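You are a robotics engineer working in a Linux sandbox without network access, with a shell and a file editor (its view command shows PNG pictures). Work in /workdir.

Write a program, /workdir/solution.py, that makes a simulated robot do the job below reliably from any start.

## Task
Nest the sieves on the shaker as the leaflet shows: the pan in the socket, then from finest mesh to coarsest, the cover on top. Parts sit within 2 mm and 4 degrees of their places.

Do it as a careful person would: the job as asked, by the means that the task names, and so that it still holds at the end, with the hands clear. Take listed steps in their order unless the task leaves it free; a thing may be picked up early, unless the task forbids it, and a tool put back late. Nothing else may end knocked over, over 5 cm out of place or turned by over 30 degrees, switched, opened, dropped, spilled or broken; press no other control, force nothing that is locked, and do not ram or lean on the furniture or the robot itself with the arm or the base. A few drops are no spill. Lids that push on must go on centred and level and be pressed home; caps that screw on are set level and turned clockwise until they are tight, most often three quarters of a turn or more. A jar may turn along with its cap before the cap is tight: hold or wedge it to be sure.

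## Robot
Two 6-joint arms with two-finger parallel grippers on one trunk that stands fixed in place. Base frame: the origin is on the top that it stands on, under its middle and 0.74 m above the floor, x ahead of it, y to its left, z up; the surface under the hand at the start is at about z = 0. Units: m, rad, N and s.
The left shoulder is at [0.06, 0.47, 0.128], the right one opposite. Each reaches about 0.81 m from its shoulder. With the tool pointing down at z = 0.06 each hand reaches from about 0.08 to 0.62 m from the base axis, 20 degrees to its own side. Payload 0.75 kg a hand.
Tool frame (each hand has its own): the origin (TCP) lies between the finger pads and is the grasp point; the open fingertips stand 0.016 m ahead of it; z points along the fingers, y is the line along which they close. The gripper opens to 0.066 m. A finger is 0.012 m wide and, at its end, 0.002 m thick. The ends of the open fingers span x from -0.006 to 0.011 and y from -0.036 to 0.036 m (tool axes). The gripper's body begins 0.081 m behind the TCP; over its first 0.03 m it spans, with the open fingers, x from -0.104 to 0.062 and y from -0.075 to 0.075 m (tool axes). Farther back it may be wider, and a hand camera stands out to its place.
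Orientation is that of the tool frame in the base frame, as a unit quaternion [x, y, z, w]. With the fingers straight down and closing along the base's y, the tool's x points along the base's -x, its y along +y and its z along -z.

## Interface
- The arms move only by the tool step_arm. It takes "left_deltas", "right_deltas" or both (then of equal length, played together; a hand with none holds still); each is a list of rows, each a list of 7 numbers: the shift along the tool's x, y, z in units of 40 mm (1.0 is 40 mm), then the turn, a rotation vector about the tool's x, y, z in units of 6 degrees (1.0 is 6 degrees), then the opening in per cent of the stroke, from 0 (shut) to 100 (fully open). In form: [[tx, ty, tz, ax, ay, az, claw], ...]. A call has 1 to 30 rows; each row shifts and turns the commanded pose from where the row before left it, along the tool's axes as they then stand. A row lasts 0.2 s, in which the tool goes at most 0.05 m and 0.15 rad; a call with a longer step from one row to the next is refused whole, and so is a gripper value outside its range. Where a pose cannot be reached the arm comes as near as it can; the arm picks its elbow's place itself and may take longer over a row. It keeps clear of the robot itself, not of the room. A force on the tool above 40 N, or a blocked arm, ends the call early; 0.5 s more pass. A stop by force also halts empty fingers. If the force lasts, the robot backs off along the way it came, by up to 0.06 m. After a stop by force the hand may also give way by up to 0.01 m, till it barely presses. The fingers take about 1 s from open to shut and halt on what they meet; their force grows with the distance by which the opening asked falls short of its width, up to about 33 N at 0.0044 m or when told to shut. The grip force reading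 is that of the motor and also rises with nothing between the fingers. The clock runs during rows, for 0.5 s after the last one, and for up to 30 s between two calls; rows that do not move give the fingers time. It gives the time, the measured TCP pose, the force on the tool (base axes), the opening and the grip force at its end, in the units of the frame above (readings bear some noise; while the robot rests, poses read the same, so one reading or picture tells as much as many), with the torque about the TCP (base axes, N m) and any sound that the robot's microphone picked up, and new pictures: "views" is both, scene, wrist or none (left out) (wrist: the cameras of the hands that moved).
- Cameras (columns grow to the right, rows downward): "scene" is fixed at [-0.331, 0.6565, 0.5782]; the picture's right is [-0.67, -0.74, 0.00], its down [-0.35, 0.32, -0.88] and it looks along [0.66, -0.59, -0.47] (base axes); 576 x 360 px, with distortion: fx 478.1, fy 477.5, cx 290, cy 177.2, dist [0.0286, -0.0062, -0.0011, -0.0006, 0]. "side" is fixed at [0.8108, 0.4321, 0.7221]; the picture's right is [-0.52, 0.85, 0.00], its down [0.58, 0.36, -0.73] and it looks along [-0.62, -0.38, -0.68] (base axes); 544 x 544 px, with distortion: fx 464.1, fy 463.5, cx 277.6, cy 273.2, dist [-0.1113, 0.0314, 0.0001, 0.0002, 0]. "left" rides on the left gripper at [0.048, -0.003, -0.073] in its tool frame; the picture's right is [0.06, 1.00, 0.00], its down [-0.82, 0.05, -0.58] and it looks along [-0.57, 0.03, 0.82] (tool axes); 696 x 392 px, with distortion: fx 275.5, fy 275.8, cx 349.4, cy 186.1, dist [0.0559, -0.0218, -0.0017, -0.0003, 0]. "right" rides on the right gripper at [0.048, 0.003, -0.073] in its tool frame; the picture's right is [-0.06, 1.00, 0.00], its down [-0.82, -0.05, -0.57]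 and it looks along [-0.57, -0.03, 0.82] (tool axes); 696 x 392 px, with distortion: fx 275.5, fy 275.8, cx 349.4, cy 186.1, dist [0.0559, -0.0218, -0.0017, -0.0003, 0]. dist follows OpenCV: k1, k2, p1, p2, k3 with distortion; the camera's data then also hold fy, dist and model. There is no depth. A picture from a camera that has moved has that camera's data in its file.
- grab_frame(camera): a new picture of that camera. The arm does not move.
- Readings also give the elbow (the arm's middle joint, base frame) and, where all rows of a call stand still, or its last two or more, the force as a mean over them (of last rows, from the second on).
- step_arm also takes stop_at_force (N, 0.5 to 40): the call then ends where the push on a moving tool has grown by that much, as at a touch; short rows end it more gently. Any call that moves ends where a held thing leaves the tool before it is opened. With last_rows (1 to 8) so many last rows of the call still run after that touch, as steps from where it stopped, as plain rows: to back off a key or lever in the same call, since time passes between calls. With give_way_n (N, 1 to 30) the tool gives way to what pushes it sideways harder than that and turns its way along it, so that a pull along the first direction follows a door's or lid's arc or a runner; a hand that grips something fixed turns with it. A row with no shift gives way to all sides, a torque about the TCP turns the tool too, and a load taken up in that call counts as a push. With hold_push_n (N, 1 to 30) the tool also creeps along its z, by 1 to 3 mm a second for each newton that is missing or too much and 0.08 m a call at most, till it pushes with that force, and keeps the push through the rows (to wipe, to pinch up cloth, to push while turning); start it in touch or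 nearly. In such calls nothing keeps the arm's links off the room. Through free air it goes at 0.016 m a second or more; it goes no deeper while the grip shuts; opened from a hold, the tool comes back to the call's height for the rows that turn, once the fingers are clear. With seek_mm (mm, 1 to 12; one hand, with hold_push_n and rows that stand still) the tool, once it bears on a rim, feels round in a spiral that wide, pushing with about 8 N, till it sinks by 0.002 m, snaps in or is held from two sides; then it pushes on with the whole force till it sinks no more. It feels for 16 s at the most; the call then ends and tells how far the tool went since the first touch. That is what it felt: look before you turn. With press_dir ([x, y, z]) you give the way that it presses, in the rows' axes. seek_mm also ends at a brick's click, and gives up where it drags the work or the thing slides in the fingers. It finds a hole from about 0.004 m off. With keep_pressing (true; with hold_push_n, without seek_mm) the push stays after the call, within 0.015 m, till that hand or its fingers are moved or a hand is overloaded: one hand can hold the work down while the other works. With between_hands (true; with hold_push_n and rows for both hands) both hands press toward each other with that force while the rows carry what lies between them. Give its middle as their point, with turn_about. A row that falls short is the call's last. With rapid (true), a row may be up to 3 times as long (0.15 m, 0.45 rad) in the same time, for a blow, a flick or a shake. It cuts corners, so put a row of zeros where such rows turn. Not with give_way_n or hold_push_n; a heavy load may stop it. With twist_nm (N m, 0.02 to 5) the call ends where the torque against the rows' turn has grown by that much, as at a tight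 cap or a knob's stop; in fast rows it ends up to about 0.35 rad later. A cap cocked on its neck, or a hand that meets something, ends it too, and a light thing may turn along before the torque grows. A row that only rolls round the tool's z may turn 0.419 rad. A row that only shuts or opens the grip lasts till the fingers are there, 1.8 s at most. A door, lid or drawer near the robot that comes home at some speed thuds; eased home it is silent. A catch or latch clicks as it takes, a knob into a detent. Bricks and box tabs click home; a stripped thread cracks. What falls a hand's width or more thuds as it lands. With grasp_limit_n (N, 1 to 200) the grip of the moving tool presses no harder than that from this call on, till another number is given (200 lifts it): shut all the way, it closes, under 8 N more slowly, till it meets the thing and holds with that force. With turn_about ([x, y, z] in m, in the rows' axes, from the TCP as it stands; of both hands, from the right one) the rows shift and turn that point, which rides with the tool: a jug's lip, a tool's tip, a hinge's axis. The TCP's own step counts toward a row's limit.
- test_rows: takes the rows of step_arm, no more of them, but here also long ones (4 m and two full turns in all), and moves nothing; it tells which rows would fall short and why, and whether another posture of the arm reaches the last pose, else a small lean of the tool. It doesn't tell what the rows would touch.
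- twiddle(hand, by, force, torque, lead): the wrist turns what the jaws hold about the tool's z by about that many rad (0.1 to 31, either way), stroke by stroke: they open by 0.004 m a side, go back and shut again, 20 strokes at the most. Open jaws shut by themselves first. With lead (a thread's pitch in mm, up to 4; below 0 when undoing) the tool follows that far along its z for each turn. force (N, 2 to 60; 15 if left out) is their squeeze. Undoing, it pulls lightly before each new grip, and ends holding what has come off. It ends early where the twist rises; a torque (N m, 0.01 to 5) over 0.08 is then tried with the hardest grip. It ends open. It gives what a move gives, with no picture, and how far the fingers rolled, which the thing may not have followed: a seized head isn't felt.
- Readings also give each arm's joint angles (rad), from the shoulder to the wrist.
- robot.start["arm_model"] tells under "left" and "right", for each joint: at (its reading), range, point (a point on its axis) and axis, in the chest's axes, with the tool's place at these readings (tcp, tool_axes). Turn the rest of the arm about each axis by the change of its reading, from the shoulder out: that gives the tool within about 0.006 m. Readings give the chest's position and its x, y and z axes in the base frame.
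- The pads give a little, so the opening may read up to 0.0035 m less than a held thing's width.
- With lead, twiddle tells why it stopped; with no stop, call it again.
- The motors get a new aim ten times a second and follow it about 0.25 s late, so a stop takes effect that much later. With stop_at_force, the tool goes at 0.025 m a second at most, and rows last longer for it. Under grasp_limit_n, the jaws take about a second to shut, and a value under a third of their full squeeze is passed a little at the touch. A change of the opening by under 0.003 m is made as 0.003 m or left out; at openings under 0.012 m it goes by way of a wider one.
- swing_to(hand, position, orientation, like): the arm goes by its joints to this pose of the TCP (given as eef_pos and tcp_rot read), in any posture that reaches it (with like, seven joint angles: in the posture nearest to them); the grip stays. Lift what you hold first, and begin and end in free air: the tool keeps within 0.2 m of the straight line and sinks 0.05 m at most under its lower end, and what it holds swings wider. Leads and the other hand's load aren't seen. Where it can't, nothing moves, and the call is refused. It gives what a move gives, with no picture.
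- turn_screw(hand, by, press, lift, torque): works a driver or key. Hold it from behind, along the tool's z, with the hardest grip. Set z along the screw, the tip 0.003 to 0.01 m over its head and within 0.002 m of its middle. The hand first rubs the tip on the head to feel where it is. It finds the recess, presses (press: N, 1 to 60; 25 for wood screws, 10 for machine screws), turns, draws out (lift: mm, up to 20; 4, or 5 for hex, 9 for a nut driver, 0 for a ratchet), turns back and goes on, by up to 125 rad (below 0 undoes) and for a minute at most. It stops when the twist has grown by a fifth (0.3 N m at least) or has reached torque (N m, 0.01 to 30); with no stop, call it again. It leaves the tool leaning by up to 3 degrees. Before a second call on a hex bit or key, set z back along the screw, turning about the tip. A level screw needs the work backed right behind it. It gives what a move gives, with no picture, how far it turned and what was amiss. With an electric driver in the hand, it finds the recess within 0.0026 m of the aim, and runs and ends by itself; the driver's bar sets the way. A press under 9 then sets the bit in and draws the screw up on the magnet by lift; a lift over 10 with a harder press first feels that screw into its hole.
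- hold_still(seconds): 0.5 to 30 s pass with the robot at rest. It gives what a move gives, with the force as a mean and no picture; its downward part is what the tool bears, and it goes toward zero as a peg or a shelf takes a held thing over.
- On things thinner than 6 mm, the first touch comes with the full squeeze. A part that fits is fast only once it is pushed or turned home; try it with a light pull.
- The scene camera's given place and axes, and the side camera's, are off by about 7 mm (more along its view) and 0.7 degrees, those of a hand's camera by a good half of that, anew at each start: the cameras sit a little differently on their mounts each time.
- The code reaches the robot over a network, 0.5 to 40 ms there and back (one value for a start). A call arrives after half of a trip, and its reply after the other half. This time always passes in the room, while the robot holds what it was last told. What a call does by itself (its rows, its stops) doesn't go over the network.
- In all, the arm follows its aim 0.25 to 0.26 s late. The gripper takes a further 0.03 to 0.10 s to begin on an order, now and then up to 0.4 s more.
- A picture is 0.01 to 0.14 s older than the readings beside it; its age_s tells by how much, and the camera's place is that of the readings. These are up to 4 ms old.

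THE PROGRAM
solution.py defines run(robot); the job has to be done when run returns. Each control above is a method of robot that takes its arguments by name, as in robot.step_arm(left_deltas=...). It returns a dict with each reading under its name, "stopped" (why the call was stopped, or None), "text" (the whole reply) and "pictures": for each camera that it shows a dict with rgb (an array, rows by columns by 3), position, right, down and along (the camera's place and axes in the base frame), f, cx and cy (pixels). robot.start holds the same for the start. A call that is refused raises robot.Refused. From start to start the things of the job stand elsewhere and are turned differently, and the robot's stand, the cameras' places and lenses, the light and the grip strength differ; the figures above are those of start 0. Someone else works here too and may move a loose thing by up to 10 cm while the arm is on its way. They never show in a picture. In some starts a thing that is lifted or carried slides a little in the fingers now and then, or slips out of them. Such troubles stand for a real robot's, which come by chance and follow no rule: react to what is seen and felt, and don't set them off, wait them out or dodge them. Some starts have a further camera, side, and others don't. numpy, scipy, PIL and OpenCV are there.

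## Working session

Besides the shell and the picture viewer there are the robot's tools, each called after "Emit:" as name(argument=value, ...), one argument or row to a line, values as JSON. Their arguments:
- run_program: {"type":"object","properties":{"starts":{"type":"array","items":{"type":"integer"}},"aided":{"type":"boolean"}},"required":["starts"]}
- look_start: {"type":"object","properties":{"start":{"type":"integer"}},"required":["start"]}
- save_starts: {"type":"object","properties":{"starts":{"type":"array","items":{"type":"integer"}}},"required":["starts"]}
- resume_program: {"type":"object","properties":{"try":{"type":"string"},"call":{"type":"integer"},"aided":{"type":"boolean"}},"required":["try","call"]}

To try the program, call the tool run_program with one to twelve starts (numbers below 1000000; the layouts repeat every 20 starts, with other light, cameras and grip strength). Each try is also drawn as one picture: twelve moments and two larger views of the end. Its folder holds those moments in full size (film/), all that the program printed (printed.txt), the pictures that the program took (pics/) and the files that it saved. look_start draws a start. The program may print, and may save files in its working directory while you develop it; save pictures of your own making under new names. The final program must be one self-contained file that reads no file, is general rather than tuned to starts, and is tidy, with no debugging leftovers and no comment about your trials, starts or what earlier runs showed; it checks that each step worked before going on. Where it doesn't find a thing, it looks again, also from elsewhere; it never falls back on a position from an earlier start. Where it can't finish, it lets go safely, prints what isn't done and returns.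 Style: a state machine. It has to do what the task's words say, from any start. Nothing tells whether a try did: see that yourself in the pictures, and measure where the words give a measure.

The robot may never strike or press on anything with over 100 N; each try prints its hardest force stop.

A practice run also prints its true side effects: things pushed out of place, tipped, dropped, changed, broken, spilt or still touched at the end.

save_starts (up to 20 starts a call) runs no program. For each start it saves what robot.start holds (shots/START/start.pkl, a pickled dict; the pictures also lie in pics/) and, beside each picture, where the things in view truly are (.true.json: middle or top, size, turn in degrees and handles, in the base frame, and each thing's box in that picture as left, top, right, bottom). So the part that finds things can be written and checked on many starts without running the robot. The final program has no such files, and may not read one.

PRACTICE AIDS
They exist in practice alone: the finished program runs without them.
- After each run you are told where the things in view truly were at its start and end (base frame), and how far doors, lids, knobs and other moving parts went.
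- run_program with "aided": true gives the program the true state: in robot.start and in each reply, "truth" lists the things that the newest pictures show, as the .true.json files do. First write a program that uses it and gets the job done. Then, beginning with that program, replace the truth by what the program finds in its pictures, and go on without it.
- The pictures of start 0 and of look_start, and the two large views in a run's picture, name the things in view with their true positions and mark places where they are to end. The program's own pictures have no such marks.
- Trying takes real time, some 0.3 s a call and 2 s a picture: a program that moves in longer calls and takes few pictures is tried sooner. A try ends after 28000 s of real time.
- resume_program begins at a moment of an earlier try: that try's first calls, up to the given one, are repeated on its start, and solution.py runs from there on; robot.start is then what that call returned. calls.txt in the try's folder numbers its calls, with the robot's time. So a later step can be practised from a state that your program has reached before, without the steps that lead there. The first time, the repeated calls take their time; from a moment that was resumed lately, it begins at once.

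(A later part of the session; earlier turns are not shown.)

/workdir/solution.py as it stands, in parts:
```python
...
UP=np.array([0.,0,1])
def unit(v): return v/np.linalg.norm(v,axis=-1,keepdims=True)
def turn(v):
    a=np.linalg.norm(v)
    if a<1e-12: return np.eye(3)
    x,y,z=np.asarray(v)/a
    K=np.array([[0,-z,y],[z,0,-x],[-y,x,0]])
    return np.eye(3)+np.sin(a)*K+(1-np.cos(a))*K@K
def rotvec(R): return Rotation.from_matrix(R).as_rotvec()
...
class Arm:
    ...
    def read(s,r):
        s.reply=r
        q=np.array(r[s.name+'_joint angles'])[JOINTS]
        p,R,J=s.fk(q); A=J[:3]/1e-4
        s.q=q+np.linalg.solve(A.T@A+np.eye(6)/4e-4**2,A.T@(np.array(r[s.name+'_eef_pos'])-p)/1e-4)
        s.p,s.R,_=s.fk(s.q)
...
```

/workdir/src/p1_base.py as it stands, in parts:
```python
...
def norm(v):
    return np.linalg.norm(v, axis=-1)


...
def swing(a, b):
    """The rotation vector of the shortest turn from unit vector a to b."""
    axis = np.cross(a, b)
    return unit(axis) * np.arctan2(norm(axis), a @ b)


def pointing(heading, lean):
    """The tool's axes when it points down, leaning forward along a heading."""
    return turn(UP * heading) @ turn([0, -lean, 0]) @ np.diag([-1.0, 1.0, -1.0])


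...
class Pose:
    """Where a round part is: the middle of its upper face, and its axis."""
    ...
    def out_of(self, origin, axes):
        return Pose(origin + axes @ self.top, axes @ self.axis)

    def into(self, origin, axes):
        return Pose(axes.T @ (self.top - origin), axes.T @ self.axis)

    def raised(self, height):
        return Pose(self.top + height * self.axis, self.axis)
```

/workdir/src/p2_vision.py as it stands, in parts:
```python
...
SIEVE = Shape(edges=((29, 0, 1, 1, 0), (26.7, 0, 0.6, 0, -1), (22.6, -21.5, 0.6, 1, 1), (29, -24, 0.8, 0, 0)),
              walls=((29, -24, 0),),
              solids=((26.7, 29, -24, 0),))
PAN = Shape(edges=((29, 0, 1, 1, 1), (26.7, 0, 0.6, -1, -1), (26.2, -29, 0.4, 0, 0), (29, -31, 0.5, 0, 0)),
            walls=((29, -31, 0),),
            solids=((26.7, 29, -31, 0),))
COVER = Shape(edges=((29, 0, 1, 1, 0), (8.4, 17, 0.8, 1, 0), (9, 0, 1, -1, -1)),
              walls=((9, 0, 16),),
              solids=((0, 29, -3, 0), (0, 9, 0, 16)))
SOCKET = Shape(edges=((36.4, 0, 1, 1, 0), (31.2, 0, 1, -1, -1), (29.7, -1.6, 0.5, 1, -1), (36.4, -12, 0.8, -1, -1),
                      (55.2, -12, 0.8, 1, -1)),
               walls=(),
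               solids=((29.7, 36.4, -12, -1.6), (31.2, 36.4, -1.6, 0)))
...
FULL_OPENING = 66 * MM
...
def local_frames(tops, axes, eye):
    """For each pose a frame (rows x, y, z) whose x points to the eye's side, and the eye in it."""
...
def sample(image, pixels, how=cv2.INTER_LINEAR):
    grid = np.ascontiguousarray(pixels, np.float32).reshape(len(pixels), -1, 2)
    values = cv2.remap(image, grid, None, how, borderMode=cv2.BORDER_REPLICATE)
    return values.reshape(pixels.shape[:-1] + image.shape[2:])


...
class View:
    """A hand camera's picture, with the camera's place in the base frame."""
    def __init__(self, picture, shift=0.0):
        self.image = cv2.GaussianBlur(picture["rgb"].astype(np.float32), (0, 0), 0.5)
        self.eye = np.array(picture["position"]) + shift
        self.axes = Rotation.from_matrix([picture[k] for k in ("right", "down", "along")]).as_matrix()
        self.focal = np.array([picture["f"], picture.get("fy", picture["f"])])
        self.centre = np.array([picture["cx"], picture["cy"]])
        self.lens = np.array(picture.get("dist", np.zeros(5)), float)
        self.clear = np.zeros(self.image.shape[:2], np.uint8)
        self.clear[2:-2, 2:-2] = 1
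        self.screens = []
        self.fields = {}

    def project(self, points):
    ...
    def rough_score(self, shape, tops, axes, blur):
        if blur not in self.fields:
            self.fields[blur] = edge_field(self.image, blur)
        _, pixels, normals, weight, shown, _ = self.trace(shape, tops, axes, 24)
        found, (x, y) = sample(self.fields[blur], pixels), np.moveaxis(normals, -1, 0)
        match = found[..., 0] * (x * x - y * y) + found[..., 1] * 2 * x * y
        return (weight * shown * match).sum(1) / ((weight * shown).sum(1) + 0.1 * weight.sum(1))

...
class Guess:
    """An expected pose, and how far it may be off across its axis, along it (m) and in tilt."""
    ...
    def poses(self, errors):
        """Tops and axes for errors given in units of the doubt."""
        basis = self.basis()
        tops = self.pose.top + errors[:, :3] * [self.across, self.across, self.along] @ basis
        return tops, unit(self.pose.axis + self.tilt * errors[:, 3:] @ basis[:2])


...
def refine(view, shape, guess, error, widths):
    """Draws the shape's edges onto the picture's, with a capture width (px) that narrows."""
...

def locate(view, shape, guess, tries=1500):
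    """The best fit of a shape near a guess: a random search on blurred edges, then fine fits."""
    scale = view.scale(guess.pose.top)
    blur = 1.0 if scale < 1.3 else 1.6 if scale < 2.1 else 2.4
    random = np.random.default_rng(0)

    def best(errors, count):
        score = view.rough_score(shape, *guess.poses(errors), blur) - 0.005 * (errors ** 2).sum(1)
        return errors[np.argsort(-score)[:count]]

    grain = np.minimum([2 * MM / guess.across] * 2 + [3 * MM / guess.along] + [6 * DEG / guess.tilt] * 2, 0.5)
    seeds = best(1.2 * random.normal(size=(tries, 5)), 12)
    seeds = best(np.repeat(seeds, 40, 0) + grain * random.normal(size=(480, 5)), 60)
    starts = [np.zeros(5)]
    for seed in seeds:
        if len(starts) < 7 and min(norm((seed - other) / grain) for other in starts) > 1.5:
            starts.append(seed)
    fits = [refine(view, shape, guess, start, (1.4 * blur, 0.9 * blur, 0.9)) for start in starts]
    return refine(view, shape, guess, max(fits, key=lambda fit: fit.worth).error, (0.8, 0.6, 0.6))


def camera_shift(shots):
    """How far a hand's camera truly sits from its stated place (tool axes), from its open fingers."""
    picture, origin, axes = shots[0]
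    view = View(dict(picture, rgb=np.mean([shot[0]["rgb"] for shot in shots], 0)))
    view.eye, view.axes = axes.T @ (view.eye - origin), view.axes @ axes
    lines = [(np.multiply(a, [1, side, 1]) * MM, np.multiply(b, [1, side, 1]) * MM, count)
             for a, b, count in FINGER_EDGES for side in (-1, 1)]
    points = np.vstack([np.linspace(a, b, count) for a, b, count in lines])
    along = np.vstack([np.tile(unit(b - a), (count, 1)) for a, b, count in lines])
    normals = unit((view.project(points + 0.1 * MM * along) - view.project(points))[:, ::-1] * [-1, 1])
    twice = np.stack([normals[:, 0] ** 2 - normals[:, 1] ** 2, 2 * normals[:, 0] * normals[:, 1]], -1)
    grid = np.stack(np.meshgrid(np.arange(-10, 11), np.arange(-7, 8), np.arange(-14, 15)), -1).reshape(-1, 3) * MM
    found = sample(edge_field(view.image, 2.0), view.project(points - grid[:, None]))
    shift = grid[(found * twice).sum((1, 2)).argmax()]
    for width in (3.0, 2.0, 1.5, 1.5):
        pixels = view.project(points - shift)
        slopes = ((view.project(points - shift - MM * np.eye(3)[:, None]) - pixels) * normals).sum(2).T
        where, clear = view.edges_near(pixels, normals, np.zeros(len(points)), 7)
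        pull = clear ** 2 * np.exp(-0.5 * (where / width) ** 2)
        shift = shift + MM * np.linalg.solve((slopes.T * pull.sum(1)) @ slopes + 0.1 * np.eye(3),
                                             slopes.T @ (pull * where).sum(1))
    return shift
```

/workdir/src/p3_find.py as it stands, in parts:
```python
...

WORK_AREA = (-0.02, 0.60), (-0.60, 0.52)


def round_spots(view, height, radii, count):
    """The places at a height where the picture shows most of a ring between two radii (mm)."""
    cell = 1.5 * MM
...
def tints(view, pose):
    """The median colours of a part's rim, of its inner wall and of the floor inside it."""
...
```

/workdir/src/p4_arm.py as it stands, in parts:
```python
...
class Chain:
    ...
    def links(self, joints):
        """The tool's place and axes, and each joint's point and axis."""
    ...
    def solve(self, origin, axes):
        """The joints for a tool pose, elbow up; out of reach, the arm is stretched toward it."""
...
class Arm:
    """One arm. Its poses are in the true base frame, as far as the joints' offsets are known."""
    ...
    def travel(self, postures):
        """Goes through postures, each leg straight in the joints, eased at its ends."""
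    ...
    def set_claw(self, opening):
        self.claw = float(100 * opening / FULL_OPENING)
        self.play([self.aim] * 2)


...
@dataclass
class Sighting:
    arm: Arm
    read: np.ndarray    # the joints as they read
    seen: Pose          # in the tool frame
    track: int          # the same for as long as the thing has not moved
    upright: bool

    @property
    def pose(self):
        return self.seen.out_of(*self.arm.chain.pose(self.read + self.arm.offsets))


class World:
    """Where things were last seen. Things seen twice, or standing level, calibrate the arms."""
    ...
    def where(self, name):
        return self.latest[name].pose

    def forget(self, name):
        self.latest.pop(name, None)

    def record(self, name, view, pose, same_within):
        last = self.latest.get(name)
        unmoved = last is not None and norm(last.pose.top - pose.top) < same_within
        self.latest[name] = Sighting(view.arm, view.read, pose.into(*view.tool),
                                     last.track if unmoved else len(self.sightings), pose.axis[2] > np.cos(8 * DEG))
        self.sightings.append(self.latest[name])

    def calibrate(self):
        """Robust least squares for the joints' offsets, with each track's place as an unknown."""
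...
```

View /workdir/tmp/a.png

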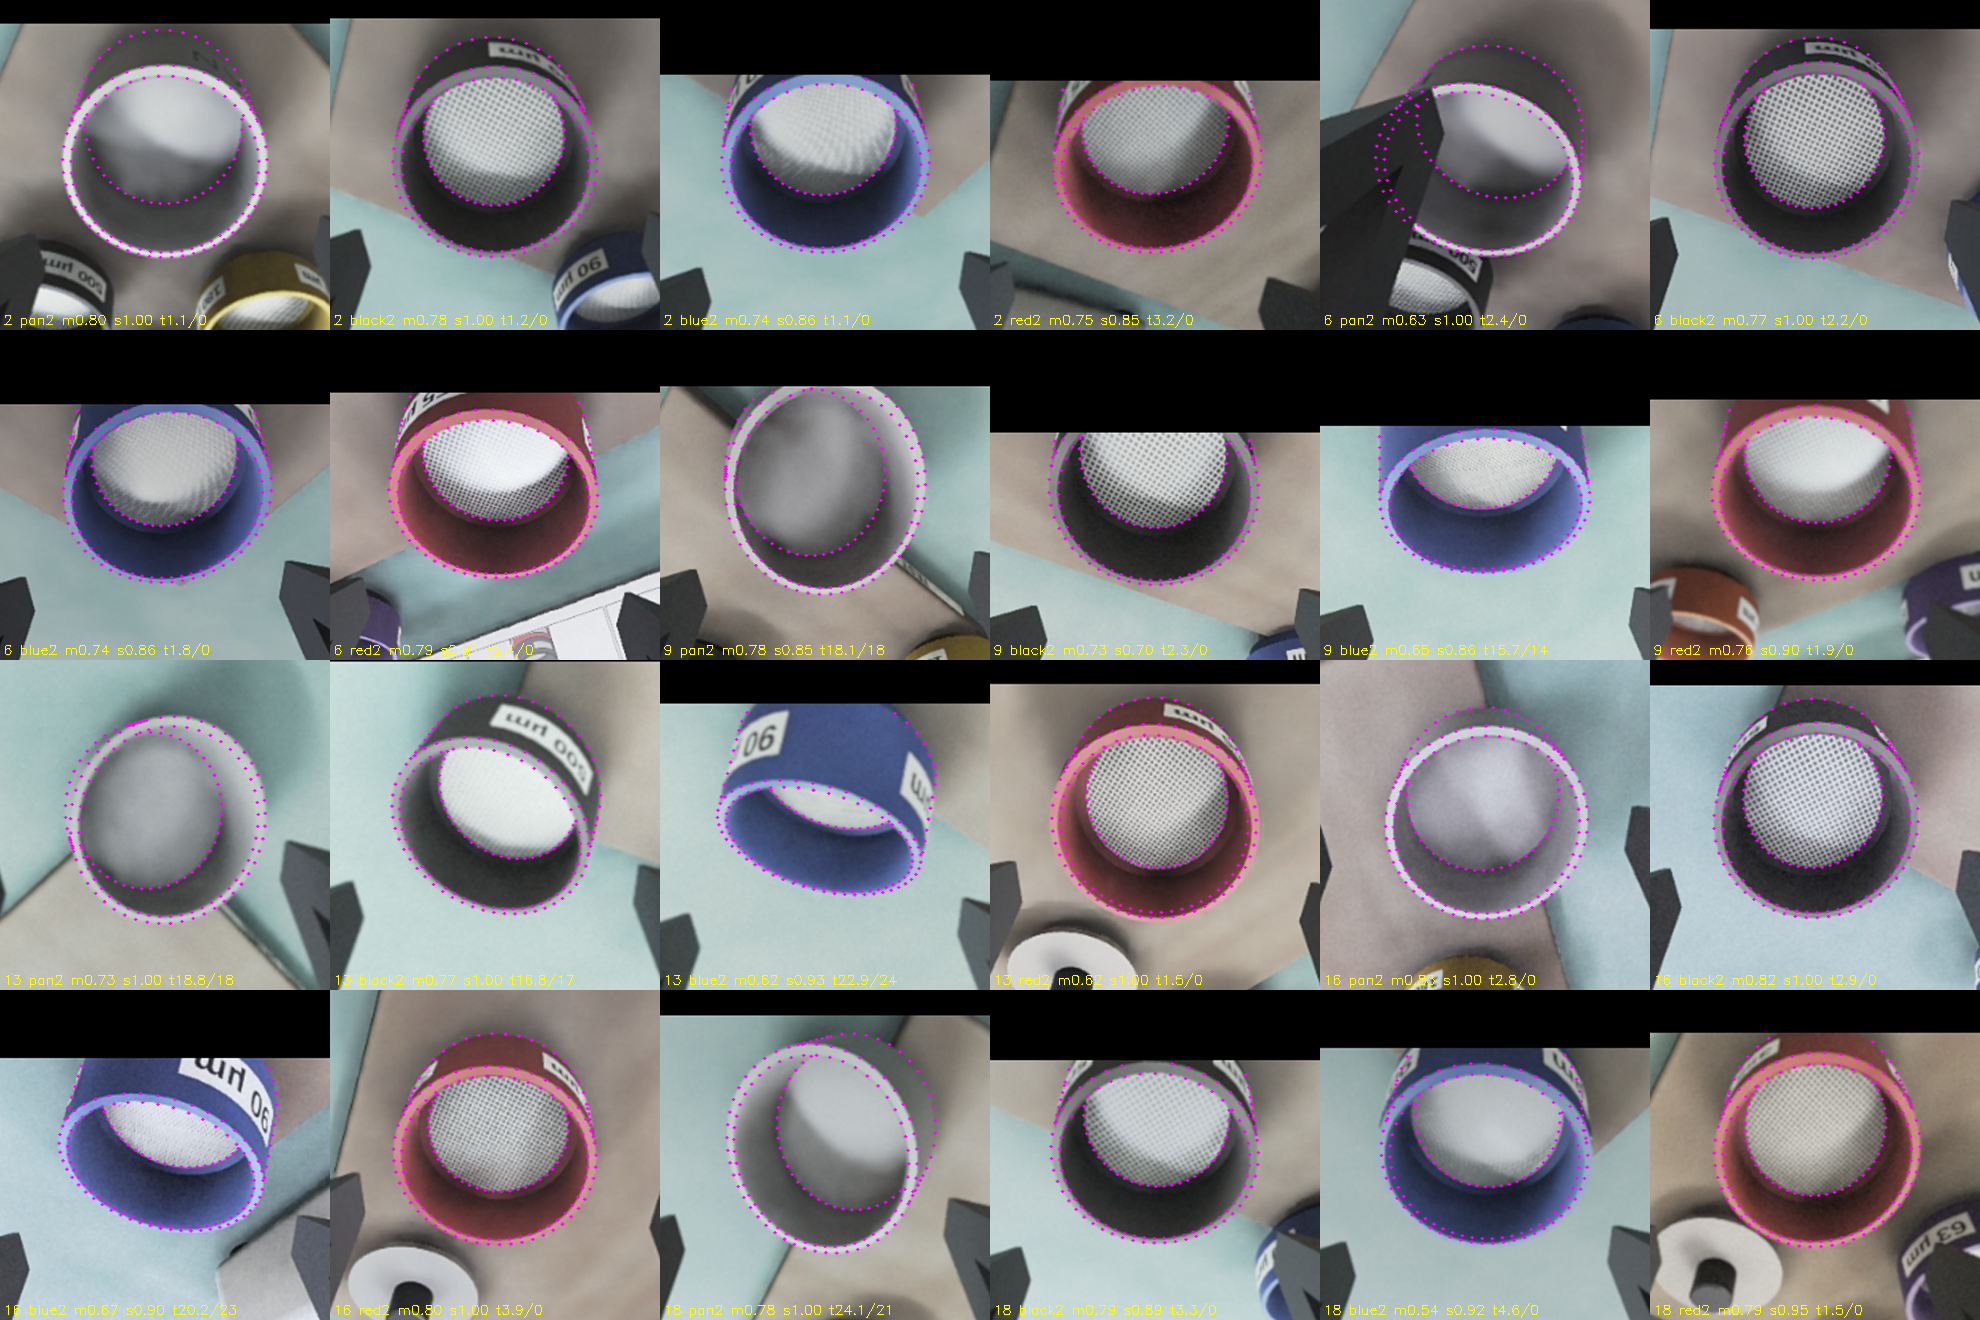

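```bash
cd /workdir; python3 - <<'E'
s=open('src/p2_vision.py').read()
a=s.index('def locate('); b=s.index('def camera_shift')
s=s[:a]+'''def locate(view, shape, guess, rounds=2):
    """The best fit of a shape near a guess: random searches on blurred edges, then fine fits."""
    scale = view.scale(guess.pose.top)
    blur = 1.0 if scale < 1.3 else 1.6 if scale < 2.1 else 2.4
    grain = np.minimum([2 * MM / guess.across] * 2 + [3 * MM / guess.along] + [5 * DEG / guess.tilt] * 2, 0.6)
    random = np.random.default_rng(0)

    def best(errors, count):
        score = view.rough_score(shape, *guess.poses(errors), blur) - 0.005 * (errors ** 2).sum(1)
        return errors[np.argsort(-score)[:count]]

    fits = [refine(view, shape, guess, np.zeros(5), (1.4 * blur, 0.9 * blur, 0.9))]
    seeds = 1.2 * random.normal(size=(1200, 5))
    for _ in range(rounds):
        seeds = best(np.repeat(best(seeds, 16), 30, 0) + 0.7 * grain * random.normal(size=(480, 5)), 80)
        starts = []
        for seed in seeds:
            if len(starts) < 6 and all(norm((seed - other) / grain) > 1.5 for other in starts):
                starts.append(seed)
        fits += [refine(view, shape, guess, start, (1.4 * blur, 0.9 * blur, 0.9)) for start in starts]
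        leader = max(fits, key=lambda fit: fit.worth).error
        seeds, blur = leader + grain * random.normal(size=(800, 5)), 1.0
    return refine(view, shape, guess, leader, (0.8, 0.6, 0.6))


'''+s[b:]
s=s.replace('''        self.screens = []
''','''        self.screens = []
''')
open('src/p2_vision.py','w').write(s)

s=open('src/p3_find.py').read()
s+='''
def identify(view, pose):
    """Which sieve, or the pan, a fitted ring is; its floor is grey and gives the white balance."""
    rim, wall, floor = (colour + 1 for colour in tints(view, pose))
    if np.isnan(rim + wall + floor).any() or np.ptp(np.log(floor)) > 0.2:
        return None
    red, green, blue = np.log(wall / floor)
    if np.hypot(red - green, blue - green) > 0.18:
        hue = np.arctan2(blue - green, red - green) / DEG
        gaps = {name: abs((hue - known + 180) % 360 - 180) for name, known in HUES.items()}
        name = min(gaps, key=gaps.get)
        return name if gaps[name] < 25 else None
    if wall.mean() < 0.5 * floor.mean() and rim.mean() < 0.85 * floor.mean():
        return "black"
    return "pan" if rim.mean() > 1.03 * floor.mean() else None


def is_cover(view, pose):
    """Whether a fitted disc is light grey with a darker knob."""
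    frame, _ = local_frames(pose.top, pose.axis, view.eye)
    spots = np.array([[0, 20, 0], [0, -20, 0], [20, 0, 0], [14, 14, 0], [14, -14, 0], [0, 0, 17]])
    colours = sample(view.image, view.project(pose.top + MM * spots @ frame)) + 1
    disc = np.median(colours[:5], 0)
    return np.ptp(np.log(disc)) < 0.2 and colours[5].mean() < 0.95 * disc.mean()


def bears_out(view, name, fit, match=0.55, shown=0.55):
    """Whether a fit is good enough, seen from above, and has the colours of the named part."""
    if fit.match < match or fit.shown < shown or unit(view.eye - fit.pose.top) @ fit.pose.axis < 0.15:
        return False
    return is_cover(view, fit.pose) if name == "cover" else identify(view, fit.pose) == name


def find_parts(view, wanted, away_from):
    """The best fit for each wanted part that stands in view, other than near some places."""
    found = {}
    for spot in round_spots(view, 0.036, (21, 33), 12):
        if any(norm((spot - place)[:2]) < 0.075 for place in away_from):
            continue
        guess = Guess(Pose(spot, UP), 8 * MM, 12 * MM, 13 * DEG)
        fit = locate(view, SIEVE, guess, 1)
        name = identify(view, fit.pose)
        fits = {}
        if name in wanted and name != "pan" and fit.match > 0.45:
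            fits[name] = locate(view, SIEVE, replace(guess, pose=fit.pose))
        if name in (None, "pan", "black") and fit.match > 0.3:
            if "pan" in wanted:
                fits["pan"] = locate(view, PAN, guess)
            if "cover" in wanted:
                fits["cover"] = locate(view, COVER, replace(guess, pose=guess.pose.raised(-0.018), tilt=8 * DEG))
        for name, fit in fits.items():
            fair = fit.pose.axis[2] > np.cos(35 * DEG) and abs(fit.pose.top[2] - 0.033) < 0.03
            if fair and bears_out(view, name, fit, 0.68 if name == "cover" else 0.55):
                found[name] = max(fit, found.get(name, fit), key=lambda one: one.worth)
    return found


def find_socket(view):
    guesses = [Guess(Pose(spot, UP), 8 * MM, 10 * MM, 3 * DEG) for spot in round_spots(view, 0.082, (28, 38), 4)]
    fits = [locate(view, SOCKET, guess) for guess in guesses]
    return max((fit for fit in fits if fit.match > 0.42 and fit.shown > 0.6), key=lambda fit: fit.worth, default=None)

'''
s=s.replace('''WORK_AREA = (-0.02, 0.60), (-0.60, 0.52)
''','''WORK_AREA = (-0.02, 0.60), (-0.60, 0.52)

# Each sieve's hue: the angle of (log red/green, log blue/green), in degrees.
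HUES = {"purple": 75, "blue": 114, "green": -142, "yellow": -80, "orange": -29, "red": 1}
''')
open('src/p3_find.py','w').write(s)
E
cat > src/p5_plan.py <<'E'

# ---------------------------------------------------------------- planning

@dataclass(frozen=True)
class Kind:
    """How a kind of part is held and seated (m)."""
    shape: Shape
    width: float    # between the fingers
    crest: float    # its highest point, over its upper face
    tips: float     # the fingertips in the grip, over its upper face
    rise: float     # its upper face when seated, over that of what it sits in
    dip: float      # how far it then reaches into that


PAN_KIND = Kind(PAN, 58 * MM, 0.0, -15.5 * MM, 19 * MM, 12 * MM)
SIEVE_KIND = Kind(SIEVE, 58 * MM, 0.0, -19 * MM, 24 * MM, 7 * MM)
COVER_KIND = Kind(COVER, 18 * MM, 17 * MM, 3.5 * MM, 3 * MM, 7 * MM)

# From the bottom up: the pan, the 63, 90, 125, 180, 250, 355 and 500 micron sieves, the cover.
NEST = ("pan", "purple", "blue", "green", "yellow", "orange", "red", "black", "cover")
KINDS = {name: {"pan": PAN_KIND, "cover": COVER_KIND}.get(name, SIEVE_KIND) for name in NEST}

# Points on the outside of the open hand, in the tool frame.
HAND = MM * np.array(
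    [(x, side * y, z) for side in (-1, 1)
     for xs, y, z in (((-3, 10), 36, 16), ((-5, 13), 39, 3), ((-7, 16), 43, -12), ((-10, 21), 48, -30),
                      ((-14, 28), 65, -55), ((-25, 10, 45), 75, -81), ((-25, 45), 75, -111), ((-104, -60, 62), 25, -81),
                      ((-104, 62), 25, -111), ((55,), 15, -65), ((-40, 40), 35, -150), ((-40, 40), 35, -200))
     for x in xs])


def clearance(points, posts):
    """The least distance from points to the table and to upright cylinders (x, y, radius, top)."""
    aside = norm(points[:, None, :2] - posts[:, :2]) - posts[:, 2]
    above = points[:, None, 2] - posts[:, 3]
    outside = np.hypot(np.maximum(aside, 0), np.maximum(above, 0))
    return min((outside + np.minimum(np.maximum(aside, above), 0)).min(), points[:, 2].min() + 0.006)


def hand_clearance(arm, joints, posts, load=np.zeros((0, 3))):
    origin, axes, points, _ = arm.chain.links(joints)
    forearm = np.linspace(points[2], points[4], 5) - 0.045 * UP
    return clearance(np.vstack([origin + np.vstack([HAND, load]) @ axes.T, forearm]), posts)


def grip_for(kind, lean):
    """Where a part belongs in the tool frame when the tool leans so far from the part's axis."""
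    axis = np.array([-np.sin(lean), 0, -np.cos(lean)])
    pad, tip = np.array([3, 0, 6]) * MM, np.array([9, 0, 16]) * MM
    return Pose(pad + ((tip - pad) @ axis - kind.tips) * axis, axis)


def tool_for(grip, goal, heading):
    """The tool pose that puts a part, held with this grip, at a goal."""
    axes = pointing(heading, np.arctan2(-grip.axis[0], -grip.axis[2]))
    axes = turn(swing(axes @ grip.axis, UP)) @ axes
    axes = turn(swing(UP, goal.axis)) @ axes
    return goal.top - axes @ grip.top, axes


def hover_for(origin, axes, axis):
    """The pose before a grasp from which the camera sees the whole part."""
    return origin + 0.028 * axis - 0.025 * axes[:, 2], axes


@dataclass(frozen=True)
class Grasp:
    cost: float
    arm: Arm
    heading: float
    grip: Pose


def plan_grasp(arm, kind, pose, seat, posts):
    """The best heading and lean with which an arm can both take a part and bring it to its seat."""
    chain, options = arm.chain, []
    for lean in np.arange(15, 56, 5) * DEG:
        grip = grip_for(kind, lean)
        far = chain.ease(chain.solve(*tool_for(grip, seat.raised(0.04), chain.heading(seat.top))))
        if far < 0:
            continue
        for swerve in np.arange(-120, 121, 10) * DEG:
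            heading = chain.heading(pose.top) + swerve
            origin, axes = tool_for(grip, pose, heading)
            postures = [chain.solve(*tool) for tool in ((origin, axes), hover_for(origin, axes, pose.axis))]
            ease = min(chain.ease(joints) for joints in postures)
            if ease < 0:
                continue
            room = min(hand_clearance(arm, joints, posts) for joints in postures)
            cost = (((lean - 25 * DEG) / (20 * DEG)) ** 2 + (swerve / (60 * DEG)) ** 2
                    + (max(0.3 - far, 0) / 0.15) ** 2 + (max(0.3 - ease, 0) / 0.15) ** 2
                    + (max(0.018 - room, 0) / 0.006) ** 2 + 30 * max(axes[0, 2] * -1 - 0.1, 0) ** 2)
            options.append(Grasp(cost, arm, heading, grip))
    return min(options, key=lambda option: option.cost, default=None)


def plan_look(arm, point, distance, posts):
    """A posture whose camera looks down on a point, as steeply as the arm can."""
    chain, options = arm.chain, []
    for lean in np.arange(-10, 46, 5) * DEG:
        for swerve in np.arange(-90, 91, 30) * DEG:
            axes = pointing(chain.heading(point) + swerve, lean)
            joints = chain.solve(point - axes @ (arm.mount[0] + distance * unit(np.array([-0.38, 0, 1]))), axes)
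            ease = chain.ease(joints)
            if ease > 0:
                room = hand_clearance(arm, joints, posts)
                options.append((lean + 0.5 * abs(swerve) + 2 * max(0.2 - ease, 0) + 100 * max(0.03 - room, 0), joints))
    return min(options, key=lambda option: option[0])[1] if options else None


def plan_route(arm, goal, posts, load):
    """Postures that lead to a goal, by way of higher or nearer ones where things are in the way."""
    chain = arm.chain

    def detours(joints):
        origin, axes = chain.pose(joints)
        inward = unit((chain.shoulder - origin) * [1, 1, 0])
        vias = [chain.solve(origin + up * UP + back * inward, axes)
                for up, back in ((0.05, 0), (0.12, 0), (0.03, 0.08), (0.1, 0.12), (0.22, 0.05))]
        return [[]] + [[via] for via in vias if chain.ease(via) > -0.05]

    legs = {}

    def cost(route):
        for a, b in zip(route, route[1:]):
            if (id(a), id(b)) not in legs:
                length = norm(chain.pose(a)[0] - chain.pose(b)[0]) + 0.1 * norm(a - b)
                steps = np.linspace(a, b, int(length / 0.02) + 3)[1:-1]
                rooms = np.array([hand_clearance(arm, joints, posts, load) for joints in steps])
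                legs[id(a), id(b)] = 0.05 + length + 300 * (np.maximum(0.035 - rooms, 0) ** 2).sum()
        return sum(legs[id(a), id(b)] for a, b in zip(route, route[1:]))

    here = arm.joints
    if cost([here, goal]) < 0.07 + norm(chain.pose(here)[0] - chain.pose(goal)[0]) + 0.1 * norm(here - goal):
        return [goal]
    firsts, lasts = detours(here), detours(goal)
    return min(([here] + first + last + [goal] for first in firsts for last in lasts), key=cost)[1:]

E
cat > src/p6_job.py <<'E'

# ---------------------------------------------------------------- the job

class Job:
    """A state machine: each state is a method that returns the next one."""

    TRIES = 8

    def __init__(self, robot):
        self.robot = robot
        self.arms = [Arm(robot, "left"), Arm(robot, "right")]
        self.world = World(self.arms)
        self.level = 0          # how many parts are nested
        self.tries = 0          # spent on the next part
        self.arm = None         # the arm that is at work
        self.grasp = None
        self.held = None        # the held part's pose in the tool frame

    def run(self):
        state = self.survey
        while state:
            try:
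                state = state()
            except Interrupted as reason:
                print("A move ended early:", reason)
                state = self.recover

    # ---- what the states share

    @property
    def name(self):
        return NEST[self.level]

    @property
    def kind(self):
        return KINDS[self.name]

    @property
    def base(self):
        """The name of what the next part goes into."""
        return NEST[self.level - 1] if self.level else "socket"

    def seat(self):
        return Pose(self.world.where(self.base).top + self.kind.rise * UP, UP)

    def posts(self, without=None):
        """What the hands must keep clear of, as upright cylinders."""
        posts = [(0, 0, 0.05, 1.0)] + [(*arm.chain.shoulder[:2], 0.11, 0.03) for arm in self.arms]
        for name in self.world.latest:
            x, y, z = self.world.where(name).top
            if name == "socket":
                posts += [(x, y, 0.104, z - 0.018), (x, y, 0.056, z - 0.011), (x, y, 0.037, z)]
            elif name != without:
                slope = norm(self.world.where(name).axis[:2])
                posts.append((x, y, 0.03 + 0.012 * slope, z + KINDS[name].crest + 0.029 * slope))
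        return np.array(posts)

    def move(self, goal):
        load = np.zeros((0, 3))
        if self.held:
            frame, _ = local_frames(self.held.top, self.held.axis, self.arm.mount[0])
            ring = [(29 * np.cos(a), 29 * np.sin(a), h) for a in np.arange(8) * np.pi / 4 for h in (0, -31)]
            load = self.held.top + MM * np.array(ring) @ frame
        self.arm.travel(plan_route(self.arm, goal, self.posts(), load))

    def park(self):
        side = self.arm.side
        self.move(self.arm.chain.solve(np.array([0.25, 0.38 * side, 0.25]), pointing(-20 * DEG * side, 0)))

    def take_over(self, arm):
        if self.arm not in (None, arm):
            self.park()
        self.arm = arm

    def scan(self, view):
        """Notes the loose parts that a view shows, and the socket while it is empty."""
        socket = find_socket(view) if "socket" not in self.world.latest else None
        if socket:
            self.world.record("socket", view, socket.pose, 0.035)
        shaker = [self.world.where("socket").top] if "socket" in self.world.latest else []
        found = find_parts(view, NEST[self.level:], shaker)
        for name, fit in found.items():
            self.world.record(name, view, fit.pose, 0.03)
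        return found

    def measure(self, view, name, guess, match=0.5, shown=0.45):
        """Fits a part near a guess and notes it; None if the view does not bear it out."""
        fit = locate(view, KINDS[name].shape if name in KINDS else SOCKET, guess)
        good = bears_out(view, name, fit, match, shown) if name in KINDS else fit.match > 0.42 and fit.shown > shown
        if good:
            self.world.record(name, view, fit.pose, 0.02)
        return fit.pose if good else None

    def measure_held(self, view, doubt):
        """Finds the held part in the fingers anew; False if it is not there."""
        if self.arm.opening < self.kind.width - 0.008:
            return False
        for widen in (1, 3):
            guess = Guess(self.held.out_of(*view.tool), widen * doubt, widen * doubt, widen * doubt / 0.025)
            fit = locate(view, self.kind.shape, guess)
            if fit.match > 0.5:
                self.held = fit.pose.into(*view.tool)
                view.screens = [(((0, 30.5, -32 if self.name != "cover" else -10, 1.5),), fit.pose)]
                return True
        return False

    def close_in(self, goal, axis, slack, rounds=10):
        """Brings the tool point down an axis onto a goal, steering by the readings."""
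        for _ in range(rounds):
            error = goal - self.arm.pose[0]
            drop = -error @ axis
            aside = error + drop * axis
            if -3 * MM < drop < MM and norm(aside) < slack:
                return True
            self.arm.nudge(aside - axis * (np.clip(drop, 0, 12 * MM) if drop > -3 * MM else drop - 6 * MM))
        return False

    def square_up(self, axes):
        spin = rotvec(axes @ self.arm.pose[1].T)
        if norm(spin) > 0.8 * DEG:
            self.arm.nudge(np.zeros(3), spin)

    # ---- the states

    def survey(self):
        """Looks over both boards, and calibrates each camera by its own fingers."""
        views = []
        for arm, y in zip(self.arms, (0.2, -0.28)):
            self.arm, shots = arm, [(self.robot.start["pictures"][arm.name], arm.read, arm.opening)]
            for x, lean in ((0.2, -25), (0.32, -20)):
                self.move(arm.chain.solve(np.array([x, y, 0.27]), pointing(0, lean * DEG)))
                shots.append(arm.shoot())
            self.park()
            arm.shift = camera_shift([(picture, *arm.chain.pose(read)) for picture, read, _ in shots])
            views += [(arm, shot) for shot in shots[1:]]
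        for arm, shot in views:
            self.scan(arm.view(shot))
            self.world.calibrate()
        return self.view_socket

    def view_socket(self):
        """Each hand takes a close look at the socket, which ties the two arms together."""
        for arm in self.arms:
            if "socket" not in self.world.latest:
                return self.search
            self.take_over(arm)
            top = self.world.where("socket").top
            self.move(plan_look(arm, top, 0.17, self.posts()))
            view = arm.view()
            if not self.measure(view, "socket", Guess(Pose(top, UP), 9 * MM, 6 * MM, 2 * DEG)):
                self.world.forget("socket")
                self.scan(view)
            self.world.calibrate()
        return self.choose

    def search(self):
        """Looks from place after place for what is missing."""
        self.tries += 1
        if self.tries > self.TRIES:
            return self.finish
        missing = "socket" if "socket" not in self.world.latest else self.name
        places = [np.array([x, y, 0.03]) for x in (0.18, 0.3, 0.42) for y in (-0.42, -0.25, -0.1, 0.1, 0.28)]
        earlier = [s.pose.top for s in self.world.sightings if s.name == missing]
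        origin = earlier[-1] if earlier else np.array([0.3, 0.0, 0.0])
        for place in sorted(places, key=lambda place: norm(place - origin)):
            arm = self.arms[int(place[1] < 0)]
            joints = plan_look(arm, place, 0.3, self.posts())
            if joints is not None:
                self.take_over(arm)
                self.move(joints)
                self.scan(arm.view())
                if missing in self.world.latest:
                    return self.view_socket if missing == "socket" else self.choose
        return self.finish

    def plan(self):
        pose, posts = self.world.where(self.name), self.posts(self.name)
        grasps = [plan_grasp(arm, self.kind, pose, self.seat(), posts) for arm in self.arms]
        return min(filter(None, grasps), key=lambda grasp: grasp.cost, default=None)

    def choose(self):
        """Picks the arm for the next part and looks at the part from above."""
        if self.level == len(NEST) or self.tries >= self.TRIES:
            return self.finish
        if self.name not in self.world.latest or "socket" not in self.world.latest:
            return self.search
        self.tries += 1
        self.grasp = self.plan()
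        if not self.grasp:
            return self.finish
        self.take_over(self.grasp.arm)
        joints = plan_look(self.arm, self.world.where(self.name).top, 0.2, self.posts())
        if joints is not None:
            self.move(joints)
            if self.name not in self.scan(self.arm.view()):
                self.world.forget(self.name)
                return self.search
            self.world.calibrate()
        self.grasp = self.plan()
        return self.reach if self.grasp and self.grasp.arm is self.arm else self.choose

    def reach(self):
        """Brings the open fingers round the part, looking again at each stage."""
        arm, grasp, pose = self.arm, self.grasp, self.world.where(self.name)
        origin, axes = tool_for(grasp.grip, pose, grasp.heading)
        self.move(arm.chain.solve(*hover_for(origin, axes, pose.axis)))
        clear = self.kind.crest - self.kind.tips + 5 * MM
        for doubt, height in ((5 * MM, clear), (3 * MM, 0.0)):
            pose = self.measure(arm.view(), self.name, Guess(pose, doubt, doubt, 5 * DEG))
            if not pose:
                return self.withdraw
            origin, axes = tool_for(grasp.grip, pose, grasp.heading)
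            if height:
                self.square_up(axes)
            if not self.close_in(origin + height * pose.axis, pose.axis, 1.2 * MM):
                return self.withdraw
        return self.grip

    def grip(self):
        """Shuts the fingers, lifts the part and checks that it came along."""
        arm, pose = self.arm, self.world.where(self.name)
        self.held = pose.into(*arm.pose)
        arm.set_claw(0.0)
        if abs(arm.opening - self.kind.width) > 0.005:
            return self.withdraw
        arm.nudge(0.03 * pose.axis + 0.025 * UP)
        if not self.measure_held(arm.view(), 3 * MM):
            return self.withdraw
        self.world.forget(self.name)
        return self.carry

    def carry(self):
        """Takes the part to the nest's side, from where the camera sees past it."""
        arm, seat = self.arm, self.seat()
        heading = arm.chain.heading(seat.top)
        beside = turn(UP * heading) @ [-0.012, 0.068 * arm.side, self.kind.dip + 0.024]
        goal = Pose(seat.top + beside, UP)
        self.move(arm.chain.solve(*tool_for(self.held, goal, arm.chain.heading(goal.top))))
        view = arm.view()
        if not self.measure_held(view, 2 * MM):
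            return self.lost
        if not self.measure(view, self.base, Guess(Pose(self.world.where(self.base).top, UP), 4 * MM, 3 * MM, 1.5 * DEG)):
            self.tries += 1
            return self.carry if self.tries < self.TRIES else self.finish
        self.world.calibrate()
        return self.align

    def align(self):
        """Centres the part just over its seat, by what shows of the rim below it."""
        arm, seat = self.arm, self.seat()
        heading = arm.chain.heading(seat.top)
        origin, axes = tool_for(self.held, seat, heading)
        arm.travel([arm.chain.solve(origin + (self.kind.dip + 0.024) * UP, axes)])
        arm.nudge(-8 * MM * UP)
        self.square_up(axes)
        self.close_in(seat.top + (self.kind.dip + 0.008) * UP - arm.pose[1] @ self.held.top, UP, 1.5 * MM)
        view = arm.view()
        if not self.measure_held(view, MM):
            return self.lost
        below = Guess(Pose(self.world.where(self.base).top, UP), 1.5 * MM, 0.3 * MM, 0.3 * DEG)
        fit = locate(view, KINDS[self.base].shape if self.level else SOCKET, below)
        self.target = Pose((fit.pose if fit.match > 0.4 else below.pose).top + self.kind.rise * UP, UP)
        return self.lower

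    def lower(self):
        """Lowers the part into its seat until it sinks no further."""
        arm, seat = self.arm, self.target
        self.close_in(seat.top + (self.kind.dip + 0.003) * UP - arm.pose[1] @ self.held.top, UP, 0.6 * MM)
        stalled = 0
        while stalled < 2:
            error = seat.top - self.held.out_of(*arm.pose).top
            if error[2] > MM:
                break
            before = arm.pose[0][2]
            arm.nudge(error * [1, 1, 0] * (error[2] < -self.kind.dip + 2 * MM) - 3 * MM * UP)
            stalled = stalled + 1 if before - arm.pose[0][2] < MM else 0
        view = arm.view()
        if not self.measure_held(view, MM):
            return self.lost
        if (self.held.out_of(*arm.pose).top - seat.top)[2] < 3 * MM:
            return self.release
        self.tries += 1
        arm.nudge(0.04 * UP)
        return self.carry if self.tries < self.TRIES else self.finish

    def release(self):
        """Lets go, draws back and checks that the part sits level in its place."""
        arm, seat = self.arm, self.target
        arm.set_claw(FULL_OPENING)
        self.held = None
        arm.nudge(0.034 * UP - 0.035 * arm.pose[1][:, 2])
        pose = self.measure(arm.view(), self.name, Guess(seat, 3 * MM, 3 * MM, 3 * DEG))
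        if not pose:
            return self.search
        error = pose.top - seat.top
        if error[2] > 3 * MM or norm(error[:2]) > 3.5 * MM or pose.axis[2] < np.cos(3.5 * DEG):
            return self.finish
        self.level, self.tries = self.level + 1, 0
        self.world.calibrate()
        return self.choose

    def withdraw(self):
        """Opens the fingers and rises, to look for the part again."""
        self.held = None
        self.arm.set_claw(FULL_OPENING)
        self.arm.nudge(0.05 * UP)
        return self.choose

    def lost(self):
        print("The", self.name, "has left the fingers.")
        self.world.forget(self.name)
        return self.withdraw

    def recover(self):
        self.tries += 1
        if self.held and self.arm.opening > self.kind.width - 0.008:
            self.arm.nudge(0.03 * UP)
            return self.carry
        return self.lost if self.held else self.withdraw

    def finish(self):
        if self.arm:
            self.park()
        if self.level < len(NEST):
            print("Not nested:", ", ".join(NEST[self.level:]))


def run(robot):
    Job(robot).run()
E
python3 - <<'E'
s=open('/workdir/src/p4_arm.py').read()
s=s.replace("class Sighting:\n    arm: Arm","class Sighting:\n    name: str\n    arm: Arm").replace("Sighting(view.arm,","Sighting(name, view.arm,")
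open('/workdir/src/p4_arm.py','w').write(s)
E
cat > dev/hook.py <<'E'


# ======== development hooks
import pickle, time, traceback
np.set_printoptions(precision=1, suppress=True, linewidth=200)
LOG=dict(fits=[],moves=[],truth=[]); ST=dict(n=0,state='',truth={},job=None,quiet=0)
def _short(n): return n.split()[0] if 'test' in n else n.split()[-1]
_shoot=Arm.shoot
def shoot(s):
    g=s.robot.grab_frame
    class R:
        def grab_frame(_,camera):
            r=g(camera=camera); ST['n']+=1; r['pictures'][camera]['n']=ST['n']
            ST['truth']={_short(t['name']):t for t in r.get('truth') or []}; LOG['truth'].append(ST['truth']); return r
    rb=s.robot; s.robot=R()
    try: return _shoot(s)
    finally: s.robot=rb
Arm.shoot=shoot
_vi=View.__init__
def vi(s,picture,*a): _vi(s,picture,*a); s.n=picture.get('n',0); s.meta={k:v for k,v in picture.items() if k!='rgb'}
View.__init__=vi
_mask=View.mask_fingers
def mask(s,*a): s.maskargs=a; _mask(s,*a)
View.mask_fingers=mask
_locate=locate
SH={id(v):k for k,v in list(globals().items()) if isinstance(v,Shape)}
def locate(view,shape,guess,*a,**k):
    f=_locate(view,shape,guess,*a,**k)
    if not ST['quiet']:
        P=lambda p:(p.top,p.axis); j=ST['job']
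        LOG['fits'].append(dict(n=view.n,state=ST['state'],name=NEST[min(j.level,8)],shape=SH.get(id(shape)),meta=view.meta,eye=view.eye,axes=view.axes,mask=view.maskargs,screens=[(a,P(b)) for a,b in view.screens],guess=(P(guess.pose),guess.across,guess.along,guess.tilt),fit=P(f.pose),match=f.match,shown=f.shown,arm=view.arm.name))
        print('   fit#%d pic%d %s m%.2f s%.2f d'%(len(LOG['fits'])-1,view.n,SH.get(id(shape)),f.match,f.shown),(f.pose.top-guess.pose.top)/MM,'tilt',f.pose.axis[:2]/DEG,'tool',f.pose.into(*view.tool).top/MM)
    return f
def quiet(fn):
    def w(*a,**k):
        ST['quiet']+=1
        try: return fn(*a,**k)
        finally: ST['quiet']-=1
    return w
_scan=quiet(Job.scan)
def scan(s,view,*a):
    r=_scan(s,view,*a); print('   scan pic',view.n,{n:round(float(f.match),2) for n,f in r.items()},'socket' in s.world.latest)
    LOG.setdefault('scans',[]).append(dict(n=view.n,meta=view.meta,eye=view.eye,axes=view.axes,mask=view.maskargs,level=s.level,arm=view.arm.name)); return r
Job.scan=scan
_nudge=Arm.nudge
def nudge(s,shift,*a,**k):
    p=s.pose[0]; _nudge(s,shift,*a,**k); j=ST['job']; h=turn(UP*s.chain.heading(p)).T; ex=''
    if j.held and ST['state'] in('lower',): ex='err %s'%(h@(j.held.out_of(*s.pose).top-j.target.top)/MM)
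    print('     nudge',h@shift/MM,(a[0]/DEG if a else ''),'got',h@(s.pose[0]-p)/MM,'lag',((s.chain.solve(*s.aim)-s.read)*1000).round(),ex)
    LOG['moves'].append((ST['state'],s.name,s.chain.solve(*s.aim),s.read))
Arm.nudge=nudge
def tr(n):
    t=ST['truth'].get(n); return (np.round(np.array(t['centre'])*1000).astype(int).tolist(),t['tilt']) if t else None
def wrap(name):
    fn=getattr(Job,name)
    def w(s):
        ST['state']=name; ST['job']=s; t0=time.process_time()
        print('>',name,NEST[min(s.level,8)],s.arm and s.arm.name,'try',s.tries)
        r=fn(s)
        if name in('choose',) and s.grasp: print('   grasp cost %.1f lean %.0f swerve %.0f'%(s.grasp.cost,np.arctan2(-s.grasp.grip.axis[0],-s.grasp.grip.axis[2])/DEG,(s.grasp.heading-s.grasp.arm.chain.heading(s.world.sightings[-1].pose.top))/DEG),'offsets',s.arm.offsets/DEG)
        if name in('align','lower','release') and ST['truth']:
            l=s.level-(name=='release' and r==s.choose); print('   truth',NEST[l],tr(NEST[l]),'on',tr(NEST[l-1] if l else 'shaker'))
        if name=='grip': print('   opening',s.arm.opening)
        return r
    w.__name__=name; setattr(Job,name,w)
for _n in STATES: wrap(_n)
def run(robot):
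    j=Job(robot)
    try: j.run()
    except Exception: traceback.print_exc(file=__import__('sys').stdout)
    finally:
        pickle.dump(LOG,open('log.pkl','wb')); print('END level',j.level,'pics',ST['n'],'cpu',round(time.process_time()))
        print('\n'*30)
E
cat > dev/build.py <<'E'
import glob,sys,re
s=''.join(open(f).read() for f in sorted(glob.glob('/workdir/src/p[0-9]*.py')))
s=re.sub(r'\n{4,}','\n\n\n',s)
if 'debug' in sys.argv:
    st=re.findall(r'\n    def (\w+)\(self\):',s[s.index('# ---- the states'):])
    s+='\nSTATES=%r\n'%[x for x in st if x!='plan']+open('/workdir/dev/hook.py').read()
open('/workdir/solution.py','w').write(s); compile(s,'s','exec'); print(len(s.splitlines()),'lines')
E
python3 dev/build.py debug
```

```text
1211 lines
```

Emit:
run_program(
  starts=[2],
  aided=true,
)

```text
start 2: the program ran to its end; ended at 466 s after 382 calls; force stops 0; side effects: none; picture: runs/008_start2/film.png
truly, at the start (base frame, m): sieve shaker middle [0.286, -0.077, 0.042], turned 5.0 degrees; receiver pan middle [0.287, -0.346, 0.026], turned -103.0 degrees; purple test sieve middle [0.436, 0.181, 0.022], turned -119.0 degrees; blue test sieve middle [0.421, -0.295, 0.026], turned -20.0 degrees; green test sieve middle [0.396, 0.272, 0.026], turned 166.0 degrees; yellow test sieve middle [0.337, -0.276, 0.026], turned 7.0 degrees; orange test sieve middle [0.434, 0.086, 0.022], turned -147.0 degrees; red test sieve middle [0.281, 0.112, 0.026], turned -96.0 degrees; black test sieve middle [0.37, -0.365, 0.026], turned -103.0 degrees; sieve cover middle [0.3, 0.274, 0.024], turned -147.0 degrees; wide sieve board middle [0.33, 0.16, 0.005], turned -90.0 degrees; short sieve board middle [0.338, -0.312, 0.005],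 turned -103.0 degrees; sieve nest leaflet middle [0.609, 0.146, 0.133], turned -88.0 degrees
truly, at the end (base frame, m): sieve shaker middle [0.286, -0.077, 0.042], turned 5.0 degrees; receiver pan middle [0.287, -0.077, 0.088], turned -74.0 degrees; purple test sieve middle [0.287, -0.078, 0.112], turned -150.0 degrees; blue test sieve middle [0.288, -0.078, 0.136], turned 24.0 degrees; green test sieve middle [0.288, -0.078, 0.16], turned 129.0 degrees; yellow test sieve middle [0.289, -0.077, 0.184], turned 31.0 degrees; orange test sieve middle [0.288, -0.078, 0.208], turned -179.0 degrees; red test sieve middle [0.287, -0.079, 0.232], turned -95.0 degrees; black test sieve middle [0.286, -0.08, 0.256], turned -62.0 degrees; sieve cover middle [0.286, -0.08, 0.278], turned -145.0 degrees; short sieve board middle [0.338, -0.312, 0.005], turned -103.0 degrees; wide sieve board middle [0.33, 0.16, 0.005], turned -90.0 degrees
0.2 -4.9]  got [ 1.2 -0.4 -9.2] lag [ -8. -40.  22.  17. -19.  -8.] 
     nudge [-1.6  0.6 10.2]  got [-3.8  0.8 12.5] lag [ -8. -26.   3.  18. -10.  -8.] 
     nudge [ 2.2 -0.2 -8.3]  got [ 3.1 -0.1 -7.4] lag [ -7. -33.  18.  16. -16.  -7.] 
   fit#80 pic78 COVER m0.75 s0.67 d [-0.  0. -0.] tilt [ 0.1 -0.9] tool [11.3  0.2 17. ]
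   fit#81 pic78 SIEVE m0.48 s0.38 d [ 0.4 -1.2 -0.1] tilt [-0.2 -0. ] tool [22.5  0.  31.9]
   truth cover ([290, -79, 293], 1) on ([290, -79, 256], 0)
> lower cover left try 1
     nudge [ 0.5  0.1 -5.5]  got [ 0.8  0.4 -8.7] lag [ -7. -34.   9.  15. -11.  -7.] err [0.3 0.3 6.8]
     nudge [-0.4 -0.3  9.2]  got [-3.3  0.3 13.4] lag [ -6. -13. -14.  17.   1.  -8.] err [-2.8  0.6 20.2]
     nudge [  2.9  -0.6 -10.2]  got [ 3.4 -0.1 -4.3] lag [ -5. -23.  21.  16. -19.  -6.] err [ 0.8  0.5 15.9]
     nudge [-0.5 -0.5 -5.9]  got [  1.6  -0.3 -13.9] lag [ -3. -34.  15.  12. -14.  -2.] err [2.2 0.2 2. ]
     nudge [-2.2 -0.3 14. ]  got [-4.3 -0.6 14.9] lag [ -5. -20.  -5.  14.  -6.  -5.] err [-2.1 -0.4 16.9]
     nudge [ 2.1  0.4 -6.9]  got [ 2.8 -0.6 -3.2] lag [ -7. -23.  11.  15. -11.  -6.] err [ 0.9 -1.  13.8]
     nudge [-0.7  0.9 -3.8]  got [ 0.8 -0.2 -7.9] lag [ -9. -31.  11.  19. -10. -10.] err [ 1.6 -1.1  5.9]
     nudge [-1.5  1.1 10.2]  got [-2.5  0.6  7.7] lag [-10. -21. -13.  18.   3. -11.] err [-0.9 -0.6 13.5]
     nudge [ 1.   0.5 -3.5]  got [1.3 1.5 0.1] lag [ -8. -24.   2.  16.  -3. -10.] err [ 0.5  0.9 13.7]
     nudge [-0.3 -1.  -3.7]  got [ 0.7 -0.1 -4.9] lag [ -6. -31.  10.  16.  -7.  -9.] err [1.1 0.8 8.8]
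     nudge [-1.1 -0.8 -3. ]  got [-0.8 -0.1 -5.1] lag [ -4. -34.  10.  13.  -8.  -5.] err [0.2 0.8 3.6]
     nudge [ 0.  0. -3.]  got [-0.1 -0.1 -3.1] lag [ -4. -33.   8.  13.  -7.  -5.] err [0.1 0.7 0.5]
     nudge [ 0.  0. -3.]  got [-0.4  0.1 -0.3] lag [ -4. -28.   6.  13.  -3.  -4.] err [-0.2  0.8  0.3]
     nudge [ 0.  0. -3.]  got [-0.6 -0.2 -0.2] lag [ -5. -23.   5.  14.  -1.  -9.] err [-0.7  0.5  0.1]
   fit#82 pic79 COVER m0.74 s0.67 d [0. 0. 0.] tilt [-0.1 -0.1] tool [11.3  0.2 17. ]
   truth cover ([290, -78, 278], 0) on ([290, -78, 256], 0)
> release cover left try 1
     nudge [-22.1  -0.2  61.1]  got [-24.4   0.6  67.5] lag [-2. -9. -2.  7. -3. -2.] 
   fit#83 pic80 COVER m0.71 s0.83 d [-3.6 -0.7  0.4] tilt [ 0.2 -0. ] tool [34.4 -5.  84.2]
   truth cover ([286, -80, 278], 0) on ([286, -80, 256], 0)
> finish cover left try 1
Not nested: cover
END level 8 pics 80 cpu 51
```

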